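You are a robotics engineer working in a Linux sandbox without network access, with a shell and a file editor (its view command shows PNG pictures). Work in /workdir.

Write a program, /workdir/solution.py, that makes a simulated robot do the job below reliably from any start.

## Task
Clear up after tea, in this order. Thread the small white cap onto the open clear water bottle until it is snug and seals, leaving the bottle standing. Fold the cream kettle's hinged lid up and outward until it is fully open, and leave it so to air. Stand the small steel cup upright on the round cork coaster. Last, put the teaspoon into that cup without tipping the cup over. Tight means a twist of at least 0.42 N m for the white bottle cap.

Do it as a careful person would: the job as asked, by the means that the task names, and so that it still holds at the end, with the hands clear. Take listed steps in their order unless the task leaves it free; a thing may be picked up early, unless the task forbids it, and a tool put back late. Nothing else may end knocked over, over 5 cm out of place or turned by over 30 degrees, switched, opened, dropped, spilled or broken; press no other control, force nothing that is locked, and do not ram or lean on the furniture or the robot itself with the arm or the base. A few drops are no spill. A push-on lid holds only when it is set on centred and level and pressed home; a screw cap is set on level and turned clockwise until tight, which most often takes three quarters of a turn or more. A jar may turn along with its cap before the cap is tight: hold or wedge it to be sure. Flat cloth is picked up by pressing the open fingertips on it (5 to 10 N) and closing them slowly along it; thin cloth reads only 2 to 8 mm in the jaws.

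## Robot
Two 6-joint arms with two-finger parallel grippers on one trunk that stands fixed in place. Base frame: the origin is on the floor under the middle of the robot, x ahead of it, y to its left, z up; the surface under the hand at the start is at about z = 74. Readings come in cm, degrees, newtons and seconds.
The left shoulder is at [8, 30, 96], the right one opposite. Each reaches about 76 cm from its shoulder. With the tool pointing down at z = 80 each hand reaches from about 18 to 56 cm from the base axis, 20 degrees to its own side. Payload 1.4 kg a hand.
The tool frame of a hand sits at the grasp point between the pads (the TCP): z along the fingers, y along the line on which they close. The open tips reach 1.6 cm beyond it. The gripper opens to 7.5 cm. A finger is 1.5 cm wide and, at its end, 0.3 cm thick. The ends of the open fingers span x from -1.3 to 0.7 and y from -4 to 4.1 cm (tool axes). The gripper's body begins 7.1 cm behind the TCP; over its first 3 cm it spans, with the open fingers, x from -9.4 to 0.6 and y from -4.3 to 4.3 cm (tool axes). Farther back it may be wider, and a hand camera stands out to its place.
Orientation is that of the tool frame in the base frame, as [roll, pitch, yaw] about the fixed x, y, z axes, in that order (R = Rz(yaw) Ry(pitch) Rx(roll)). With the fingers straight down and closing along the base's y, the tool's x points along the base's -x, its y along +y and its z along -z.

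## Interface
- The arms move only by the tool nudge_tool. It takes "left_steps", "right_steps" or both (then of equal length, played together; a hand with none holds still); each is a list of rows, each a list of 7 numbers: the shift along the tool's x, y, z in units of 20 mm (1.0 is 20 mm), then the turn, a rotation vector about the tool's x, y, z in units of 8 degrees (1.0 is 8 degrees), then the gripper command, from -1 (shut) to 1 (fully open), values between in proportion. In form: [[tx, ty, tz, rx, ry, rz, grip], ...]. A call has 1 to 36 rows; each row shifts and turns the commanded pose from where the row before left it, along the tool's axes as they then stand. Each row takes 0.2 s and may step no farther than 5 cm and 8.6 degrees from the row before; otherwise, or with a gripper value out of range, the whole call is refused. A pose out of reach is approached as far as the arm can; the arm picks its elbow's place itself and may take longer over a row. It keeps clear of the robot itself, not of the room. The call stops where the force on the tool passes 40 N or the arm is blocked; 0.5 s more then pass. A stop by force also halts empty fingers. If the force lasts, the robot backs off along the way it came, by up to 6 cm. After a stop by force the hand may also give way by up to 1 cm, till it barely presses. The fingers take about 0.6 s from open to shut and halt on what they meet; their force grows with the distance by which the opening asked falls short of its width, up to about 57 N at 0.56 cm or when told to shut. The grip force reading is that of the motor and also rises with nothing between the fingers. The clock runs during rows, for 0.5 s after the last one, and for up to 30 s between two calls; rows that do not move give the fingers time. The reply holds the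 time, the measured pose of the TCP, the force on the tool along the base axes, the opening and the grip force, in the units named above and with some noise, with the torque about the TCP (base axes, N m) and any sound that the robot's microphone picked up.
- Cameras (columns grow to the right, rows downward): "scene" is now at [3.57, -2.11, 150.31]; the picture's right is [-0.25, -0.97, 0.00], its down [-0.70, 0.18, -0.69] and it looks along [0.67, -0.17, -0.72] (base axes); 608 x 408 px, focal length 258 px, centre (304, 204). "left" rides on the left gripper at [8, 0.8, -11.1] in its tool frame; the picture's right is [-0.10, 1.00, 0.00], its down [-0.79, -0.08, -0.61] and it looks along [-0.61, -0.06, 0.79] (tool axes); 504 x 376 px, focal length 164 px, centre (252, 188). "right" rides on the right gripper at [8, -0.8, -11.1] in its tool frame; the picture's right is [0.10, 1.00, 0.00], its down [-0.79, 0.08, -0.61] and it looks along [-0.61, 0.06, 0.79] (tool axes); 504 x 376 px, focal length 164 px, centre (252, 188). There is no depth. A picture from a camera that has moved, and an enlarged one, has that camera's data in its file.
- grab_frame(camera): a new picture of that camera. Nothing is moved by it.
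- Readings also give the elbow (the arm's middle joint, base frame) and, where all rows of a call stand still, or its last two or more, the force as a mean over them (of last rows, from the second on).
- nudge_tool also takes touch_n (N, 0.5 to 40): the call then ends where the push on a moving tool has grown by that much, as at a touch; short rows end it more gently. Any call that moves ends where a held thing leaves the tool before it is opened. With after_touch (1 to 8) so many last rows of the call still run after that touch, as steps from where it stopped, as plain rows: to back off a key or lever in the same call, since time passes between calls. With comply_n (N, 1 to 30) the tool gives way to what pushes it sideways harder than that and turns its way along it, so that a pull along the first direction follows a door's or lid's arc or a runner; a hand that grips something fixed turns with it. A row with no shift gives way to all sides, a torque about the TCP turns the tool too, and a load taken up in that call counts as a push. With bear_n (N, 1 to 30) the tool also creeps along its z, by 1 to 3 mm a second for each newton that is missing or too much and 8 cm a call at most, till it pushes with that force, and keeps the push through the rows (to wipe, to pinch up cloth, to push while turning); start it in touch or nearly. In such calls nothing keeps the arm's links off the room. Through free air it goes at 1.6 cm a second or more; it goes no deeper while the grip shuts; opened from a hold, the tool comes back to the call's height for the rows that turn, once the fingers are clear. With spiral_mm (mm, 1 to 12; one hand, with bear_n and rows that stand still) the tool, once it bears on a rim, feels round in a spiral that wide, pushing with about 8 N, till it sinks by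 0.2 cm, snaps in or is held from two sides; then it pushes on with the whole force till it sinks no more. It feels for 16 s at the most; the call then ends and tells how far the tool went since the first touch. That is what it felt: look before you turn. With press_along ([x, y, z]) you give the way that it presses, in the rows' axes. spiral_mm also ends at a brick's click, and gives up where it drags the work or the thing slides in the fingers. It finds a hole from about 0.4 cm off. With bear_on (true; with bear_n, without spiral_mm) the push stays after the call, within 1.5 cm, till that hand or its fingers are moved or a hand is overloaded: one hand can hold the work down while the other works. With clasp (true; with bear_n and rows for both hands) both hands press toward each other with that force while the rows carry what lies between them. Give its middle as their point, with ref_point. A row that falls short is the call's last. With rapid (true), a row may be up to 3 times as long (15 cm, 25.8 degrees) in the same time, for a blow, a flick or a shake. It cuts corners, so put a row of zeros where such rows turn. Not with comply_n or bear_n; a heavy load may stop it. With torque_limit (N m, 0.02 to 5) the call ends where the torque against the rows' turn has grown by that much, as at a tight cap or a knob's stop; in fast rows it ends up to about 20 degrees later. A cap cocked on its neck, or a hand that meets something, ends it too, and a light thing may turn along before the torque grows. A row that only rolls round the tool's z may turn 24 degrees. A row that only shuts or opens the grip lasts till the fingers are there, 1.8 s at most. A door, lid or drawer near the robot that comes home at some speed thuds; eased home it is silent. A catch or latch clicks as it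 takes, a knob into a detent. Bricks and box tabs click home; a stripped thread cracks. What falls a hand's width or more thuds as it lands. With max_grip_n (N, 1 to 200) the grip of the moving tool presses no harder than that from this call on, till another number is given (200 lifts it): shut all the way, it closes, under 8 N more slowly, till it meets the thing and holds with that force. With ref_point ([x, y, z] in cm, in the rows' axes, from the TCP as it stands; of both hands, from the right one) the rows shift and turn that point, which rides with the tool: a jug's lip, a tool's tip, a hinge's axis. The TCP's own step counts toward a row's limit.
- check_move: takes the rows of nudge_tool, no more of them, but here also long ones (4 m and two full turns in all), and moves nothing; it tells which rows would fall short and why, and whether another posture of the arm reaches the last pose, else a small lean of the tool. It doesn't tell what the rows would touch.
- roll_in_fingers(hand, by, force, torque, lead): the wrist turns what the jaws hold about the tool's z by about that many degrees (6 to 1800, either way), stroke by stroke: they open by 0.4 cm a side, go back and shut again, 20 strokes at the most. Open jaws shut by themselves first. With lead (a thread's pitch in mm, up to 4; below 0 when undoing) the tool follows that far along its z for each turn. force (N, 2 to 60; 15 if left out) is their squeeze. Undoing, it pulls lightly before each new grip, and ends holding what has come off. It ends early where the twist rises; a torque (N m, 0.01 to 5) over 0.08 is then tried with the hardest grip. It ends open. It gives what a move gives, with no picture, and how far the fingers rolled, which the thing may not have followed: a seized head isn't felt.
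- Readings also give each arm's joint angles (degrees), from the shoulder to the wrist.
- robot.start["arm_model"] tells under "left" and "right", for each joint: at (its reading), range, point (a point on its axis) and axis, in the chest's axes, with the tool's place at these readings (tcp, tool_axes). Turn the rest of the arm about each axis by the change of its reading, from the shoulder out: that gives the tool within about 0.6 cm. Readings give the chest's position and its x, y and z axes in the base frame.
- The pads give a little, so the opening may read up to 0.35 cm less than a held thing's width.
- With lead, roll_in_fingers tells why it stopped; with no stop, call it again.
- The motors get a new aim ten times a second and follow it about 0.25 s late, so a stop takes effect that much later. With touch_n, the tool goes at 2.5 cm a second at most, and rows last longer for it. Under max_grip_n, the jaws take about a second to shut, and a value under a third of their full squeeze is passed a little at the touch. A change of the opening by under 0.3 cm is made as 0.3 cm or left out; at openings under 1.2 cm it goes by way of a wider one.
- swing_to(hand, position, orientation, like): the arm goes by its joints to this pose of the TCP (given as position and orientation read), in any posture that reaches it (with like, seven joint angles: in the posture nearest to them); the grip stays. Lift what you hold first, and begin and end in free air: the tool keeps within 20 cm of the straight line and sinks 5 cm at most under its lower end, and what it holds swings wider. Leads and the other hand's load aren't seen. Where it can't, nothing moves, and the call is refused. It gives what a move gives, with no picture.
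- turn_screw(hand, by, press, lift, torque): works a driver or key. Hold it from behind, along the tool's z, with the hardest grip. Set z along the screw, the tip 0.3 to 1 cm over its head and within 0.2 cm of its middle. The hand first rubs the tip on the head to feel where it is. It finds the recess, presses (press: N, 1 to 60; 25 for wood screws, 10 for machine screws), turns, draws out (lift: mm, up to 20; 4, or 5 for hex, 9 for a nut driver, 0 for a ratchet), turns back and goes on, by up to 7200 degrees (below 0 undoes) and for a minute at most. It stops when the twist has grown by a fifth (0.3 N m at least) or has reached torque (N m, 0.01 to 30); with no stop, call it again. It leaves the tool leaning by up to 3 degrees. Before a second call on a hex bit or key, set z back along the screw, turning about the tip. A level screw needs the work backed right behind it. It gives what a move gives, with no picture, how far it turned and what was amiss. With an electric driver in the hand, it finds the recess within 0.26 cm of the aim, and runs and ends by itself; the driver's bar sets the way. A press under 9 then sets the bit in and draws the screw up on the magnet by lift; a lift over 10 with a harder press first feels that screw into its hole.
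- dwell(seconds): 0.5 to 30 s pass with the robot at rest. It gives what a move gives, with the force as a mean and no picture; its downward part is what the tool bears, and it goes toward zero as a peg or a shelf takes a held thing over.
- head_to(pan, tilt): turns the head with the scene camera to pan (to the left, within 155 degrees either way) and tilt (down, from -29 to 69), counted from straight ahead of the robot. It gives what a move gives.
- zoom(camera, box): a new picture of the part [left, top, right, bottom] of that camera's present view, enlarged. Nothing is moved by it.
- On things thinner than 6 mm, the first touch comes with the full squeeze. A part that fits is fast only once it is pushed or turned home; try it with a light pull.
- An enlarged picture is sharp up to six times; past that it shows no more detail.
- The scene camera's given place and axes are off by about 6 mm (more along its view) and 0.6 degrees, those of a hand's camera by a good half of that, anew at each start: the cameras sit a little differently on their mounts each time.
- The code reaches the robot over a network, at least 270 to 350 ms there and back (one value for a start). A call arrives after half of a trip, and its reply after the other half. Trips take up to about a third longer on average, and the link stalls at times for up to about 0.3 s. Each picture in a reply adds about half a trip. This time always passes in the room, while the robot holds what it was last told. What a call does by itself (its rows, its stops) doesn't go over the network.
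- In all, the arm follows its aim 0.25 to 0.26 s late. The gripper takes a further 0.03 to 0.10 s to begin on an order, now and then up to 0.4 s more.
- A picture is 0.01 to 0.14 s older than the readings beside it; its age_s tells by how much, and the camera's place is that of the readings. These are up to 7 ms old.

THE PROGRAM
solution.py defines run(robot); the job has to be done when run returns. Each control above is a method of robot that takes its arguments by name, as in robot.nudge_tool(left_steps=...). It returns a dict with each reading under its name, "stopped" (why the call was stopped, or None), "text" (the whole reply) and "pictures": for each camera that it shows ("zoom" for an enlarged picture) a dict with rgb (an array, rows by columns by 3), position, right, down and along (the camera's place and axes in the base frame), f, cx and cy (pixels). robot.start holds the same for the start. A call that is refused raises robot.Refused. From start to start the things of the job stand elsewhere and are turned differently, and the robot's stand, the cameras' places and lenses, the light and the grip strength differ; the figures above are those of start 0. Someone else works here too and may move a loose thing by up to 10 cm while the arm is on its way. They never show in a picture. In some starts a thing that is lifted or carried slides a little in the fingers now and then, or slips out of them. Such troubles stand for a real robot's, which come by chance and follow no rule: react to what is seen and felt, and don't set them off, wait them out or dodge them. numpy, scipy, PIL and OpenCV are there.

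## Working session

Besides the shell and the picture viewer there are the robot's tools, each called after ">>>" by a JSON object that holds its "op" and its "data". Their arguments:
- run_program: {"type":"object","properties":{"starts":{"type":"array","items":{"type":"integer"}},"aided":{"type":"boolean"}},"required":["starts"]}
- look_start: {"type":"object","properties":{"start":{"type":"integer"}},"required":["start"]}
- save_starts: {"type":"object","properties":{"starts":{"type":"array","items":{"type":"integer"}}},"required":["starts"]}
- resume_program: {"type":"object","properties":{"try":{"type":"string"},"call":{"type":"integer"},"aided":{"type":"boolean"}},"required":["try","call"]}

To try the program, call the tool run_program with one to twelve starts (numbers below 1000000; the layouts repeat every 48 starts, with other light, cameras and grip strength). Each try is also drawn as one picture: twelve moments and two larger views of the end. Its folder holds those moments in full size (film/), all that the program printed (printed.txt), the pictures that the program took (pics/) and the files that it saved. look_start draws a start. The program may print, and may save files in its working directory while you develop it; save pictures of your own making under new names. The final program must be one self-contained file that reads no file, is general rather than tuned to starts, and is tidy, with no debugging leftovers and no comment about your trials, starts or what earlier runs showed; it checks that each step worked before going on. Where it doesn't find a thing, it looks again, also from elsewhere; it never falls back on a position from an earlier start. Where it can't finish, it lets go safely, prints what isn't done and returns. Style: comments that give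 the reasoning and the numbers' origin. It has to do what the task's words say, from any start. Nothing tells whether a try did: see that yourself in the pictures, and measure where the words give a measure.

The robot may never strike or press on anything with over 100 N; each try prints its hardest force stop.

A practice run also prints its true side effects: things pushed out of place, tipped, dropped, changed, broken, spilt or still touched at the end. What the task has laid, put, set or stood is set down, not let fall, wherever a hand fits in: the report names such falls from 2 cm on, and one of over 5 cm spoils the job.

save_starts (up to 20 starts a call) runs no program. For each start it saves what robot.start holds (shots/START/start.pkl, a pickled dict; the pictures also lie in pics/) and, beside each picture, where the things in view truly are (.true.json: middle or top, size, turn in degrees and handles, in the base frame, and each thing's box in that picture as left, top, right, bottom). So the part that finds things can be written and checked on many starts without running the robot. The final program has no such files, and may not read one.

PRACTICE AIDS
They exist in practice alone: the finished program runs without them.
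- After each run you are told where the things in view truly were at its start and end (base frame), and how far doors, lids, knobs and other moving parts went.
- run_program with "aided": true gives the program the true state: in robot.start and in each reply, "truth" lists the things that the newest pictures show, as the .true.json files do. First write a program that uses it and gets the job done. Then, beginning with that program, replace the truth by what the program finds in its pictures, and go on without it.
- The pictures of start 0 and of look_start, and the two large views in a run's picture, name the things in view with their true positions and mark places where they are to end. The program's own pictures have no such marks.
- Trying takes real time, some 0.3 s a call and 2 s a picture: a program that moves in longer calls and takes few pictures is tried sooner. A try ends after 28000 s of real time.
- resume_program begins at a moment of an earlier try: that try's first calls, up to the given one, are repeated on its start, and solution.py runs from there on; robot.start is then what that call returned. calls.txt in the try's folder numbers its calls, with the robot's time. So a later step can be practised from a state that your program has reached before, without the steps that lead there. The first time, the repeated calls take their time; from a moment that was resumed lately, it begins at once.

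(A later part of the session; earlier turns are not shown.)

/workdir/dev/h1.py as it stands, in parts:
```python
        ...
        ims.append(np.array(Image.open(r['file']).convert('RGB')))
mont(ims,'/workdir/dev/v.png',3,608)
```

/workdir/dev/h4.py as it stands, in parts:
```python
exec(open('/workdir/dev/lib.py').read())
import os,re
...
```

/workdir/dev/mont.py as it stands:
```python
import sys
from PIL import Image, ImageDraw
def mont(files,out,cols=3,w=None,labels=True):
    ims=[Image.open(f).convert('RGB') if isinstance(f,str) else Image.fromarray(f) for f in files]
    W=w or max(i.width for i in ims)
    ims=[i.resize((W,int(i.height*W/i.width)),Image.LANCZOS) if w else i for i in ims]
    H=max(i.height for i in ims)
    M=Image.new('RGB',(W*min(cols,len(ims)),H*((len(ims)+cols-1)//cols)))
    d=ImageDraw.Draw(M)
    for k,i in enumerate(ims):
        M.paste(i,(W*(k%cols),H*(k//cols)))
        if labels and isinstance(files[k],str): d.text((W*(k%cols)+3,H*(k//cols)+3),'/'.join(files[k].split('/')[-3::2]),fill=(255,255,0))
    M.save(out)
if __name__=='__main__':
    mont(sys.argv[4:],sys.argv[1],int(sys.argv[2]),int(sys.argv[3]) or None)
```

View /workdir/runs/086_start628/film.png

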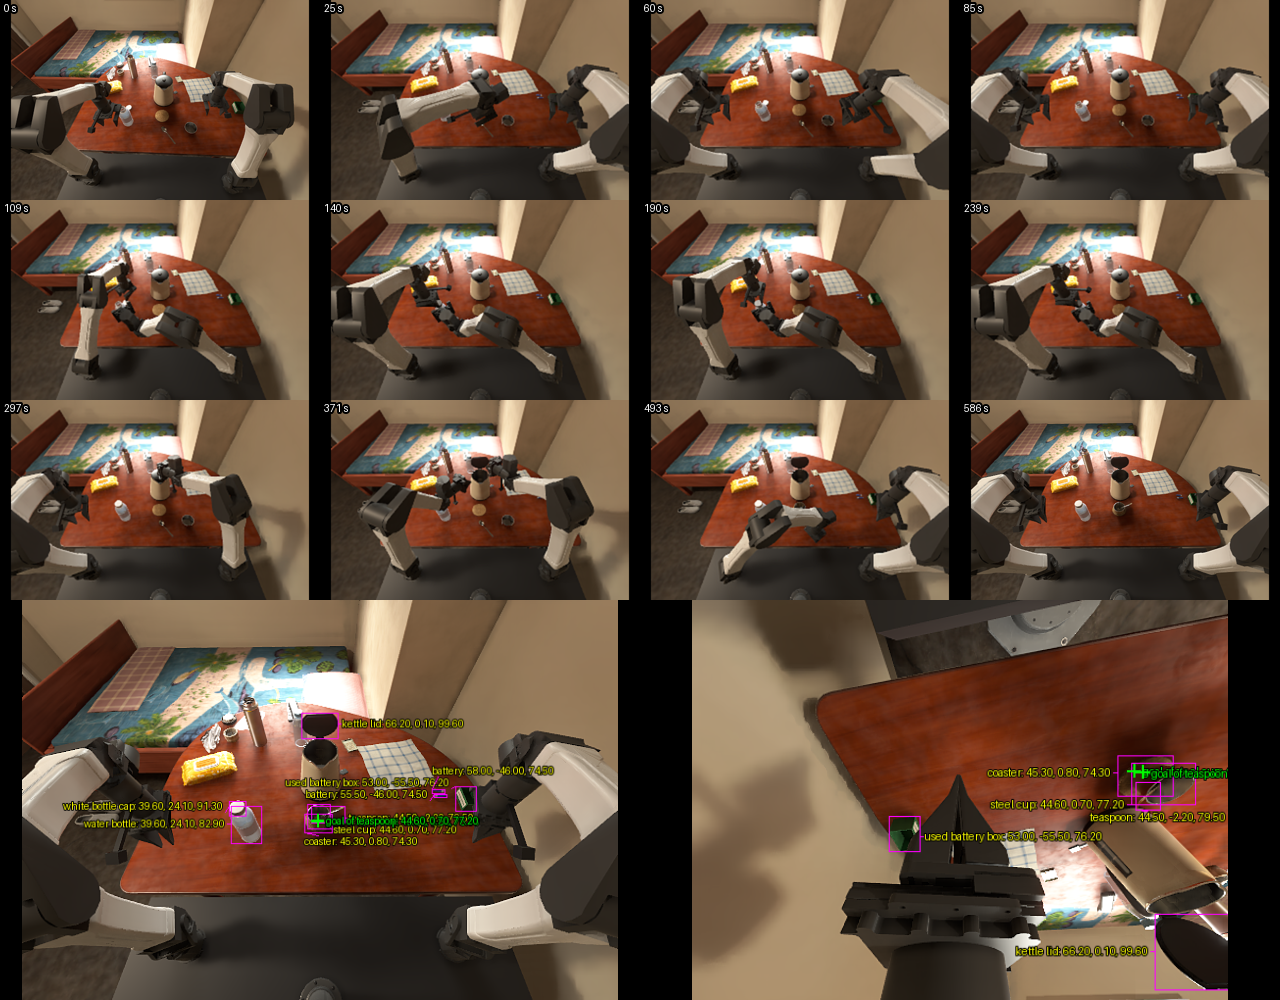

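>>> {"op": "run_program", "data": {"starts": [636,637,638,639,640,641,642,643,644,645,646,647]}}

```text
start 636: the program ran to its end; ended at 521 s after 331 calls; force stops 0; side effects: none; picture: runs/087_start636/film.png
truly, at the start (base frame, cm): water bottle middle [62.4, 18.3, 82.9], turned -105.0 degrees; kettle lid middle [67.7, 0.1, 93.9], turned to -0.0 degrees (shut 0.0, open 82.0); steel cup middle [52.4, -16.5, 76.6], turned 57.0 degrees; coaster middle [51.4, 3.8, 74.3], turned 146.0 degrees; teaspoon middle [37.0, 1.1, 74.7], turned -101.0 degrees; white bottle cap middle [57.4, 26.0, 74.8], turned -180.0 degrees; used battery box middle [53.0, -55.5, 76.2], turned -180.0 degrees; wipe pack lid middle [69.5, 46.5, 79.0], turned to -0.0 degrees (shut 0.0, open 150.0); drying cloth middle [72.9, -32.2, 74.1], its own corners [[83.5, -16.3, 74.2], [57.9, -21.3, 74.5], [62.7, -47.2, 74.1], [88.2, -42.1, 74.3]], 100% lying open; wet wipe pack middle [69.5, 46.5, 76.6], turned 112.0 degrees; kettle switch middle [72.9, -9.7, 76.2], turned to -0.0 degrees (shut 0.0, open 14.0); kettle middle [70.5, 0.0, 83.8], turned 0.0 degrees
truly, at the end (base frame, cm): water bottle middle [62.4, 18.3, 82.9], turned -107.0 degrees; kettle lid middle [72.5, 0.0, 99.6], turned to 81.8 degrees (shut 0.0, open 82.0); steel cup middle [51.0, 3.9, 77.2], turned 58.0 degrees; coaster middle [51.4, 3.8, 74.3], turned 146.0 degrees; teaspoon middle [51.5, 6.8, 79.4], turned -106.0 degrees; battery middle [55.5, -46.0, 74.5], turned 90.0 degrees; used battery box middle [53.0, -55.5, 76.2], turned -180.0 degrees; battery middle [58.0, -46.0, 74.5], turned -100.0 degrees; white bottle cap middle [62.4, 18.3, 91.3], turned 160.0 degrees
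truly, parts that move: kettle lid turns from 0 (shut) to 82 (open) degrees: -0 at the start, -0 to 82 on the way, 81.8 at the end; wipe pack lid turns from 0 (shut) to 150 (open) degrees: -0 at the start, -0 to -0 on the way, -0 at the end; kettle switch turns from 0 (shut) to 14 (open) degrees: -0 at the start, -0 to -0 on the way, 0 at the end; flat remote power key slides from 0 (shut) to 1 (open) mm: -0 at the start, -0 to -0 on the way, -0 at the end
All is done.

start 637: the program ran to its end; ended at 476 s after 312 calls; force stops 0; side effects: none; picture: runs/087_start637/film.png
truly, at the start (base frame, cm): water bottle middle [48.0, 10.0, 82.9], turned -99.0 degrees; kettle lid middle [72.2, -4.9, 93.9], turned to -0.0 degrees (shut 0.0, open 82.0); steel cup middle [58.1, -13.5, 76.6], turned -105.0 degrees; coaster middle [57.0, -1.2, 74.3], turned 78.0 degrees; teaspoon middle [34.1, -7.1, 74.7], turned -164.0 degrees; white bottle cap middle [61.9, 21.0, 74.8], turned -180.0 degrees; battery middle [60.5, -51.0, 74.5], turned 90.0 degrees; battery middle [63.0, -51.0, 74.5], turned -100.0 degrees; used battery box middle [58.0, -60.5, 76.2], turned -180.0 degrees; wipe pack lid middle [74.5, 41.5, 79.0], turned to -0.0 degrees (shut 0.0, open 150.0); wet wipe pack middle [74.5, 41.5, 76.6], turned 112.0 degrees; drying cloth middle [77.9, -37.2, 74.1], its own corners [[88.5, -21.3, 74.2], [62.9, -26.3, 74.5], [67.7, -52.2, 74.1], [93.2, -47.1, 74.3]], 100% lying open; kettle switch middle [77.4, -14.7, 76.2], turned to -0.0 degrees (shut 0.0, open 14.0); kettle middle [75.0, -5.0, 83.8], turned 0.0 degrees
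truly, at the end (base frame, cm): water bottle middle [48.1, 10.2, 82.9], turned -100.0 degrees; kettle lid middle [77.1, -4.9, 99.6], turned to 81.8 degrees (shut 0.0, open 82.0); steel cup middle [56.3, -1.2, 77.2], turned -105.0 degrees; coaster middle [57.0, -1.2, 74.3], turned 78.0 degrees; teaspoon middle [57.6, 1.4, 79.4], turned -120.0 degrees; white bottle cap middle [48.1, 10.2, 91.3], turned 108.0 degrees; battery middle [60.5, -51.0, 74.5], turned 90.0 degrees; used battery box middle [58.0, -60.5, 76.2], turned -180.0 degrees; battery middle [63.0, -51.0, 74.5], turned -100.0 degrees
truly, parts that move: kettle lid turns from 0 (shut) to 82 (open) degrees: -0 at the start, -0 to 82 on the way, 81.8 at the end; wipe pack lid turns from 0 (shut) to 150 (open) degrees: -0 at the start, -0 to -0 on the way, -0 at the end; kettle switch turns from 0 (shut) to 14 (open) degrees: -0 at the start, -0 to -0 on the way, 0 at the end
All is done.

start 638: the program ran to its end; ended at 521 s after 326 calls; force stops 0; side effects: none; picture: runs/087_start638/film.png
truly, at the start (base frame, cm): water bottle middle [41.9, 21.8, 82.9], turned 55.0 degrees; kettle lid middle [65.9, -4.9, 93.9], turned to -0.0 degrees (shut 0.0, open 82.0); steel cup middle [49.0, -24.9, 76.6], turned 7.0 degrees; coaster middle [47.9, 5.0, 74.3], turned -26.0 degrees; teaspoon middle [31.0, -14.7, 74.7], turned 61.0 degrees; white bottle cap middle [55.6, 21.0, 74.8], turned -180.0 degrees; battery middle [60.5, -51.0, 74.5], turned 90.0 degrees; battery middle [63.0, -51.0, 74.5], turned -100.0 degrees; kettle switch middle [71.1, -14.7, 76.2], turned to -0.0 degrees (shut 0.0, open 14.0); wipe pack lid middle [74.5, 41.5, 79.0], turned to -0.0 degrees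 (shut 0.0, open 150.0); used battery box middle [58.0, -60.5, 76.2], turned -180.0 degrees; kettle middle [68.7, -5.0, 83.8], turned 0.0 degrees; wet wipe pack middle [74.5, 41.5, 76.6], turned 112.0 degrees; drying cloth middle [77.9, -37.2, 74.1], its own corners [[88.5, -21.3, 74.2], [62.9, -26.3, 74.5], [67.7, -52.2, 74.1], [93.2, -47.1, 74.3]], 100% lying open
truly, at the end (base frame, cm): water bottle middle [42.2, 22.0, 82.9], turned 51.0 degrees; kettle lid middle [70.6, -4.8, 99.6], turned to 81.8 degrees (shut 0.0, open 82.0); steel cup middle [47.7, 5.2, 77.2], turned 6.0 degrees; coaster middle [47.9, 5.0, 74.3], turned -26.0 degrees; teaspoon middle [46.3, 2.5, 79.5], turned 75.0 degrees; white bottle cap middle [42.2, 22.0, 91.3], turned 85.0 degrees; battery middle [60.5, -51.0, 74.5], turned 90.0 degrees; used battery box middle [58.0, -60.5, 76.2], turned -180.0 degrees
truly, parts that move: kettle lid turns from 0 (shut) to 82 (open) degrees: -0 at the start, -0 to 82 on the way, 81.8 at the end; kettle switch turns from 0 (shut) to 14 (open) degrees: -0 at the start, -0 to -0 on the way, 0 at the end; wipe pack lid turns from 0 (shut) to 150 (open) degrees: -0 at the start, -0 to -0 on the way, -0 at the end
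All is done.

start 639: the program ran to its end; ended at 479 s after 312 calls; force stops 0; side effects: none; picture: runs/087_start639/film.png
truly, at the start (base frame, cm): water bottle middle [49.7, 18.3, 82.9], turned -43.0 degrees; kettle lid middle [70.4, -9.9, 93.9], turned to -0.0 degrees (shut 0.0, open 82.0); steel cup middle [55.6, -37.6, 76.6], turned 156.0 degrees; coaster middle [44.0, -6.9, 74.3], turned 130.0 degrees; teaspoon middle [36.2, -19.5, 74.7], turned 14.0 degrees; white bottle cap middle [60.1, 16.0, 74.8], turned -180.0 degrees; kettle middle [73.2, -10.0, 83.8], turned 0.0 degrees; battery middle [65.5, -56.0, 74.5], turned 90.0 degrees; kettle switch middle [75.6, -19.7, 76.2], turned to -0.0 degrees (shut 0.0, open 14.0); battery middle [68.0, -56.0, 74.5], turned -100.0 degrees; wipe pack lid middle [79.5, 36.5, 79.0], turned to -0.0 degrees (shut 0.0, open 150.0); wet wipe pack middle [79.5, 36.5, 76.6], turned 112.0 degrees; used battery box middle [63.0, -65.5, 76.2], turned -180.0 degrees
truly, at the end (base frame, cm): water bottle middle [49.8, 18.2, 82.9], turned -46.0 degrees; kettle lid middle [75.3, -9.9, 99.6], turned to 81.8 degrees (shut 0.0, open 82.0); steel cup middle [37.6, -6.5, 77.2], turned 158.0 degrees; coaster middle [38.2, -6.6, 74.3], turned 130.0 degrees; teaspoon middle [39.1, -9.0, 79.4], turned 118.0 degrees; white bottle cap middle [49.8, 18.2, 91.3], turned 138.0 degrees
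truly, parts that move: kettle lid turns from 0 (shut) to 82 (open) degrees: -0 at the start, -0 to 82 on the way, 81.8 at the end; kettle switch turns from 0 (shut) to 14 (open) degrees: -0 at the start, -0 to -0 on the way, 0 at the end; wipe pack lid turns from 0 (shut) to 150 (open) degrees: -0 at the start, -0 to -0 on the way, -0 at the end
All is done.

start 640: the program ran to its end; ended at 568 s after 366 calls; force stops 0; side effects: none; picture: runs/087_start640/film.png
truly, at the start (base frame, cm): water bottle middle [42.7, 22.8, 82.9], turned -26.0 degrees; kettle lid middle [66.3, -1.1, 93.9], turned to -0.0 degrees (shut 0.0, open 82.0); steel cup middle [47.1, -15.2, 76.6], turned 126.0 degrees; coaster middle [49.0, 3.3, 74.3], turned -126.0 degrees; teaspoon middle [35.8, -5.8, 74.7], turned -83.0 degrees; white bottle cap middle [56.0, 24.8, 74.8], turned -180.0 degrees; battery middle [68.0, -51.0, 74.5], turned -100.0 degrees; kettle switch middle [71.5, -10.9, 76.2], turned to -0.0 degrees (shut 0.0, open 14.0); used battery box middle [63.0, -60.5, 76.2], turned -180.0 degrees; kettle middle [69.1, -1.2, 83.8], turned 0.0 degrees
truly, at the end (base frame, cm): water bottle middle [42.7, 23.0, 82.9], turned -25.0 degrees; kettle lid middle [71.1, -0.9, 99.6], turned to 81.8 degrees (shut 0.0, open 82.0); steel cup middle [48.9, 3.5, 77.2], turned 125.0 degrees; coaster middle [49.0, 3.3, 74.3], turned -126.0 degrees; teaspoon middle [49.8, 6.3, 79.4], turned -106.0 degrees; white bottle cap middle [42.7, 23.0, 91.3], turned 67.0 degrees
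truly, parts that move: kettle lid turns from 0 (shut) to 82 (open) degrees: -0 at the start, -0 to 82 on the way, 81.8 at the end; kettle switch turns from 0 (shut) to 14 (open) degrees: -0 at the start, -0 to -0 on the way, 0 at the end; wipe pack lid turns from 0 (shut) to 150 (open) degrees: -0 at the start, -0 to -0 on the way, -0 at the end
Setback: the spoon isn't where it was.
Setback: there is no safe way to take the spoon to the cup.
All is done.

start 641: the program ran to its end; ended at 456 s after 297 calls; force stops 0; side effects: none; picture: runs/087_start641/film.png
truly, at the start (base frame, cm): water bottle middle [34.8, 5.5, 82.9], turned 94.0 degrees; kettle lid middle [61.3, -8.1, 93.9], turned to -0.0 degrees (shut 0.0, open 82.0); steel cup middle [51.9, -23.9, 76.6], turned -91.0 degrees; coaster middle [43.6, -10.9, 74.3], turned 98.0 degrees; teaspoon middle [32.2, -9.1, 74.7], turned 83.0 degrees; white bottle cap middle [51.0, 17.8, 74.8], turned -180.0 degrees; kettle switch middle [66.5, -17.9, 76.2], turned to -0.0 degrees (shut 0.0, open 14.0); battery middle [60.5, -51.0, 74.5], turned 90.0 degrees; kettle middle [64.1, -8.2, 83.8], turned 0.0 degrees; used battery box middle [58.0, -60.5, 76.2], turned -180.0 degrees; wipe pack lid middle [74.5, 41.5, 79.0], turned to -0.0 degrees (shut 0.0, open 150.0); wet wipe pack middle [74.5, 41.5, 76.6], turned 112.0 degrees; drying cloth middle [77.9, -37.2, 74.1], its own corners [[88.5, -21.3, 74.2], [62.9, -26.3, 74.5], [67.7, -52.2, 74.1], [93.2, -47.1, 74.3]], 100% lying open
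truly, at the end (base frame, cm): water bottle middle [34.7, 5.7, 82.9], turned 95.0 degrees; kettle lid middle [66.4, -8.3, 99.6], turned to 81.8 degrees (shut 0.0, open 82.0); steel cup middle [43.4, -11.0, 77.2], turned -90.0 degrees; coaster middle [43.6, -10.9, 74.3], turned 98.0 degrees; teaspoon middle [44.7, -13.6, 79.4], turned 122.0 degrees; white bottle cap middle [34.7, 5.7, 91.3], turned 79.0 degrees; used battery box middle [58.0, -60.5, 76.2], turned -180.0 degrees; battery middle [63.0, -51.0, 74.5], turned -100.0 degrees
truly, parts that move: kettle lid turns from 0 (shut) to 82 (open) degrees: -0 at the start, -0 to 82 on the way, 81.8 at the end; kettle switch turns from 0 (shut) to 14 (open) degrees: -0 at the start, -0 to -0 on the way, 0 at the end; wipe pack lid turns from 0 (shut) to 150 (open) degrees: -0 at the start, -0 to -0 on the way, -0 at the end
All is done.

start 642: the program ran to its end; ended at 484 s after 307 calls; force stops 0; side effects: none; picture: runs/087_start642/film.png
truly, at the start (base frame, cm): water bottle middle [54.4, 11.1, 82.9], turned -65.0 degrees; kettle lid middle [72.6, -9.9, 93.9], turned to -0.0 degrees (shut 0.0, open 82.0); steel cup middle [57.0, -30.0, 76.6], turned -120.0 degrees; coaster middle [54.2, -13.9, 74.3], turned 81.0 degrees; teaspoon middle [37.7, -5.7, 74.7], turned 166.0 degrees; white bottle cap middle [62.3, 16.0, 74.8], turned -180.0 degrees; battery middle [60.5, -56.0, 74.5], turned 90.0 degrees; wipe pack lid middle [74.5, 36.5, 79.0], turned to -0.0 degrees (shut 0.0, open 150.0); wet wipe pack middle [74.5, 36.5, 76.6], turned 112.0 degrees; battery middle [63.0, -56.0, 74.5], turned -100.0 degrees; kettle middle [75.4, -10.0, 83.8], turned 0.0 degrees; kettle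 switch middle [77.8, -19.7, 76.2], turned to -0.0 degrees (shut 0.0, open 14.0); used battery box middle [58.0, -65.5, 76.2], turned -180.0 degrees; drying cloth middle [77.9, -42.2, 74.1], its own corners [[88.5, -26.3, 74.2], [62.9, -31.3, 74.5], [67.7, -57.2, 74.1], [93.2, -52.1, 74.3]], 100% lying open
truly, at the end (base frame, cm): water bottle middle [54.4, 11.3, 82.9], turned -66.0 degrees; kettle lid middle [77.7, -10.3, 99.6], turned to 81.9 degrees (shut 0.0, open 82.0); steel cup middle [53.8, -13.7, 77.2], turned -120.0 degrees; coaster middle [54.2, -13.9, 74.3], turned 81.0 degrees; teaspoon middle [56.3, -15.2, 79.4], turned 149.0 degrees; white bottle cap middle [54.4, 11.3, 91.3], turned -177.0 degrees; battery middle [60.5, -56.0, 74.5], turned 90.0 degrees
truly, parts that move: kettle lid turns from 0 (shut) to 82 (open) degrees: -0 at the start, -0 to 82 on the way, 81.9 at the end; wipe pack lid turns from 0 (shut) to 150 (open) degrees: -0 at the start, -0 to -0 on the way, -0 at the end; kettle switch turns from 0 (shut) to 14 (open) degrees: -0 at the start, -0 to -0 on the way, 0 at the end
All is done.

start 643: the program ran to its end; ended at 496 s after 311 calls; force stops 0; side effects: none; picture: runs/087_start643/film.png
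truly, at the start (base frame, cm): water bottle middle [50.1, 8.7, 82.9], turned -3.0 degrees; kettle lid middle [69.9, -9.9, 93.9], turned to -0.0 degrees (shut 0.0, open 82.0); steel cup middle [50.6, -29.4, 76.6], turned 163.0 degrees; coaster middle [54.4, -10.0, 74.3], turned 105.0 degrees; teaspoon middle [39.5, -9.9, 74.7], turned -146.0 degrees; white bottle cap middle [59.6, 16.0, 74.8], turned -180.0 degrees; battery middle [60.5, -56.0, 74.5], turned 90.0 degrees; wipe pack lid middle [74.5, 36.5, 79.0], turned to -0.0 degrees (shut 0.0, open 150.0); battery middle [63.0, -56.0, 74.5], turned -100.0 degrees; wet wipe pack middle [74.5, 36.5, 76.6], turned 112.0 degrees; kettle switch middle [75.1, -19.7, 76.2], turned to -0.0 degrees (shut 0.0, open 14.0); kettle middle [72.7, -10.0, 83.8], turned 0.0 degrees; used battery box middle [58.0, -65.5, 76.2], turned -180.0 degrees; drying cloth middle [77.9, -42.2, 74.1], its own corners [[88.5, -26.3, 74.2], [62.9, -31.3, 74.5], [67.7, -57.2, 74.1], [93.2, -52.1, 74.3]], 100% lying open
truly, at the end (base frame, cm): water bottle middle [50.2, 8.8, 82.9], turned -3.0 degrees; kettle lid middle [74.7, -9.7, 99.6], turned to 81.8 degrees (shut 0.0, open 82.0); steel cup middle [53.9, -9.4, 77.2], turned 165.0 degrees; coaster middle [54.4, -10.0, 74.3], turned 105.0 degrees; teaspoon middle [54.0, -6.5, 79.4], turned -90.0 degrees; white bottle cap middle [50.2, 8.8, 91.3], turned 125.0 degrees; battery middle [60.5, -56.0, 74.5], turned 90.0 degrees
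truly, parts that move: kettle lid turns from 0 (shut) to 82 (open) degrees: -0 at the start, -0 to 82 on the way, 81.8 at the end; wipe pack lid turns from 0 (shut) to 150 (open) degrees: -0 at the start, -0 to -0 on the way, -0 at the end; kettle switch turns from 0 (shut) to 14 (open) degrees: -0 at the start, -0 to -0 on the way, 0 at the end
All is done.

start 644: the program ran to its end; ended at 544 s after 349 calls; force stops 0; side effects: none; picture: runs/087_start644/film.png
truly, at the start (base frame, cm): water bottle middle [46.3, -0.1, 82.9], turned 60.0 degrees; kettle lid middle [61.4, -9.9, 93.9], turned to -0.0 degrees (shut 0.0, open 82.0); steel cup middle [52.8, -35.9, 76.6], turned 29.0 degrees; coaster middle [44.5, -12.8, 74.3], turned -112.0 degrees; teaspoon middle [33.4, -16.0, 74.7], turned 90.0 degrees; white bottle cap middle [51.1, 16.0, 74.8], turned -180.0 degrees; kettle switch middle [66.6, -19.7, 76.2], turned to -0.0 degrees (shut 0.0, open 14.0); kettle middle [64.2, -10.0, 83.8], turned 0.0 degrees; battery middle [65.5, -56.0, 74.5], turned 90.0 degrees; battery middle [68.0, -56.0, 74.5], turned -100.0 degrees; wipe pack lid middle [79.5, 36.5, 79.0], turned to -0.0 degrees (shut 0.0, open 150.0); wet wipe pack middle [79.5, 36.5, 76.6], turned 112.0 degrees; used battery box middle [63.0, -65.5, 76.2], turned -180.0 degrees
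truly, at the end (base frame, cm): water bottle middle [46.4, 0.1, 82.9], turned 60.0 degrees; kettle lid middle [66.2, -9.8, 99.6], turned to 81.9 degrees (shut 0.0, open 82.0); steel cup middle [44.3, -12.9, 77.2], turned 29.0 degrees; coaster middle [44.5, -12.8, 74.3], turned -112.0 degrees; teaspoon middle [45.3, -15.7, 79.4], turned 107.0 degrees; white bottle cap middle [46.4, 0.1, 91.3], turned 66.0 degrees
truly, parts that move: kettle lid turns from 0 (shut) to 82 (open) degrees: -0 at the start, -0 to 82 on the way, 81.9 at the end; kettle switch turns from 0 (shut) to 14 (open) degrees: -0 at the start, -0 to -0 on the way, 0 at the end; wipe pack lid turns from 0 (shut) to 150 (open) degrees: -0 at the start, -0 to -0 on the way, -0 at the end
Setback: the spoon slipped out of the fingers.
All is done.

start 645: the program ran to its end; ended at 480 s after 307 calls; force stops 0; side effects: none; picture: runs/087_start645/film.png
truly, at the start (base frame, cm): water bottle middle [44.6, 7.3, 82.9], turned 152.0 degrees; kettle lid middle [64.6, 8.1, 93.9], turned to -0.0 degrees (shut 0.0, open 82.0); steel cup middle [59.2, -20.6, 76.6], turned -69.0 degrees; coaster middle [50.3, -3.2, 74.3], turned -55.0 degrees; teaspoon middle [33.9, -6.5, 74.7], turned -58.0 degrees; white bottle cap middle [38.9, 19.1, 74.8], turned -135.0 degrees; wipe pack lid middle [37.5, 53.8, 79.0], turned to -0.0 degrees (shut 0.0, open 150.0); wet wipe pack middle [37.4, 53.7, 76.6], turned 157.0 degrees; steel flask middle [63.0, 52.9, 84.6], turned 105.0 degrees; kettle middle [66.6, 10.0, 83.8], turned 45.0 degrees; blue bottle cap middle [76.2, 32.2, 89.8], turned -135.0 degrees; frosted bottle middle [76.2, 32.2, 82.1], turned -135.0 degrees; white strainer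 collar middle [55.5, 64.5, 75.8], turned -135.0 degrees; crumpled wipe middle [48.7, 71.2, 74.8], its own corners [[51.7, 77.5, 74.5], [43.8, 73.5, 75.0], [44.7, 64.2, 74.9], [55.6, 76.0, 74.3]], 51% lying open
truly, at the end (base frame, cm): water bottle middle [44.9, 7.5, 82.9], turned 153.0 degrees; kettle lid middle [68.0, 11.6, 99.6], turned to 82.0 degrees (shut 0.0, open 82.0); steel cup middle [50.1, -3.2, 77.2], turned -34.0 degrees; coaster middle [50.3, -3.2, 74.3], turned -55.0 degrees; teaspoon middle [52.8, -4.2, 79.5], turned 165.0 degrees; wipe pack lid middle [37.5, 53.8, 79.0], turned to -0.0 degrees (shut 0.0, open 150.0); wet wipe pack middle [37.4, 53.7, 76.6], turned 157.0 degrees; white bottle cap middle [44.9, 7.5, 91.3], turned 145.0 degrees; steel flask middle [63.0, 52.9, 84.6], turned 105.0 degrees; white strainer collar middle [55.5, 64.5, 75.8], turned -135.0 degrees
truly, parts that move: kettle lid turns from 0 (shut) to 82 (open) degrees: -0 at the start, -0 to 82 on the way, 82 at the end; wipe pack lid turns from 0 (shut) to 150 (open) degrees: -0 at the start, -0 to -0 on the way, -0 at the end; kettle switch turns from 0 (shut) to 14 (open) degrees: -0 at the start, -0 to -0 on the way, -0 at the end
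All is done.

start 646: the program ran to its end; ended at 467 s after 303 calls; force stops 0; side effects: none; picture: runs/087_start646/film.png
truly, at the start (base frame, cm): water bottle middle [53.5, 8.8, 82.9], turned 129.0 degrees; kettle lid middle [66.3, -4.9, 93.9], turned to -0.0 degrees (shut 0.0, open 82.0); steel cup middle [48.5, -34.2, 76.6], turned 141.0 degrees; coaster middle [49.1, -10.1, 74.3], turned 28.0 degrees; teaspoon middle [36.4, -4.3, 74.7], turned -86.0 degrees; white bottle cap middle [56.0, 21.0, 74.8], turned -180.0 degrees; battery middle [60.5, -51.0, 74.5], turned 90.0 degrees; battery middle [63.0, -51.0, 74.5], turned -100.0 degrees; used battery box middle [58.0, -60.5, 76.2], turned -180.0 degrees; kettle switch middle [71.5, -14.7, 76.2], turned to -0.0 degrees (shut 0.0, open 14.0); wipe pack lid middle [74.5, 41.5, 79.0], turned to -0.0 degrees (shut 0.0, open 150.0); wet wipe pack middle [74.5, 41.5, 76.6], turned 112.0 degrees; kettle middle [69.1, -5.0, 83.8], turned 0.0 degrees; drying cloth middle [77.9, -37.2, 74.1], its own corners [[88.5, -21.3, 74.2], [62.9, -26.3, 74.5], [67.7, -52.2, 74.1], [93.2, -47.1, 74.3]], 100% lying open
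truly, at the end (base frame, cm): water bottle middle [53.5, 8.8, 82.9], turned 129.0 degrees; kettle lid middle [71.3, -5.0, 99.6], turned to 81.9 degrees (shut 0.0, open 82.0); steel cup middle [48.7, -10.5, 77.2], turned 142.0 degrees; coaster middle [49.1, -10.1, 74.3], turned 28.0 degrees; teaspoon middle [49.3, -7.6, 79.5], turned -109.0 degrees; white bottle cap middle [53.5, 8.8, 91.3], turned 111.0 degrees; battery middle [60.5, -51.0, 74.5], turned 90.0 degrees; used battery box middle [58.0, -60.5, 76.2], turned -180.0 degrees; battery middle [63.0, -51.0, 74.5], turned -100.0 degrees
truly, parts that move: kettle lid turns from 0 (shut) to 82 (open) degrees: -0 at the start, -0 to 82 on the way, 81.9 at the end; kettle switch turns from 0 (shut) to 14 (open) degrees: -0 at the start, -0 to -0 on the way, 0 at the end; wipe pack lid turns from 0 (shut) to 150 (open) degrees: -0 at the start, -0 to -0 on the way, -0 at the end
All is done.

start 647: the program ran to its end; ended at 507 s after 318 calls; force stops 0; side effects: none; picture: runs/087_start647/film.png
truly, at the start (base frame, cm): water bottle middle [59.2, 7.5, 82.9], turned 19.0 degrees; kettle lid middle [66.3, -7.8, 93.9], turned to -0.0 degrees (shut 0.0, open 82.0); steel cup middle [48.6, -31.2, 76.6], turned 92.0 degrees; coaster middle [49.8, -10.4, 74.3], turned 63.0 degrees; teaspoon middle [32.2, -12.5, 74.7], turned 95.0 degrees; white bottle cap middle [56.0, 18.1, 74.8], turned -180.0 degrees; kettle switch middle [71.5, -17.6, 76.2], turned to -0.0 degrees (shut 0.0, open 14.0); kettle middle [69.1, -7.9, 83.8], turned 0.0 degrees; battery middle [68.0, -51.0, 74.5], turned -100.0 degrees; used battery box middle [63.0, -60.5, 76.2], turned -180.0 degrees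; wipe pack lid middle [79.5, 41.5, 79.0], turned to -0.0 degrees (shut 0.0, open 150.0); wet wipe pack middle [79.5, 41.5, 76.6], turned 112.0 degrees
truly, at the end (base frame, cm): water bottle middle [59.2, 7.7, 82.9], turned 17.0 degrees; kettle lid middle [71.2, -7.7, 99.6], turned to 81.9 degrees (shut 0.0, open 82.0); steel cup middle [49.4, -10.4, 77.2], turned 88.0 degrees; coaster middle [49.8, -10.4, 74.3], turned 63.0 degrees; teaspoon middle [51.5, -12.4, 79.4], turned 135.0 degrees; white bottle cap middle [59.2, 7.7, 91.3], turned 136.0 degrees
truly, parts that move: kettle lid turns from 0 (shut) to 82 (open) degrees: -0 at the start, -0 to 82 on the way, 81.9 at the end; kettle switch turns from 0 (shut) to 14 (open) degrees: -0 at the start, -0 to -0 on the way, 0 at the end; wipe pack lid turns from 0 (shut) to 150 (open) degrees: -0 at the start, -0 to -0 on the way, -0 at the end
All is done.
```

```bash
cd /workdir; ls runs/087_start639/film; python3 - <<'EOF'
import glob,sys,numpy as np,cv2
from PIL import Image
sys.path.insert(0,'/workdir/dev')
from mont import mont
ims=[]
for f in sorted(glob.glob('/workdir/runs/087_start639/film/*'))[:12]:
    im=np.array(Image.open(f).convert('RGB')); h,w=im.shape[:2]
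    im=np.ascontiguousarray(im[int(.28*h):int(.8*h),int(.28*w):int(.8*w)]); cv2.putText(im,f.split('/')[-1],(3,14),0,0.45,(255,255,0),1); ims.append(im)
mont(ims,'/workdir/dev/v.png',4,320)
EOF
```

```text
00_0s.png
01_25s.png
02_54s.png
03_76s.png
04_104s.png
05_134s.png
06_166s.png
07_206s.png
08_254s.png
09_316s.png
10_393s.png
11_479s.png
```

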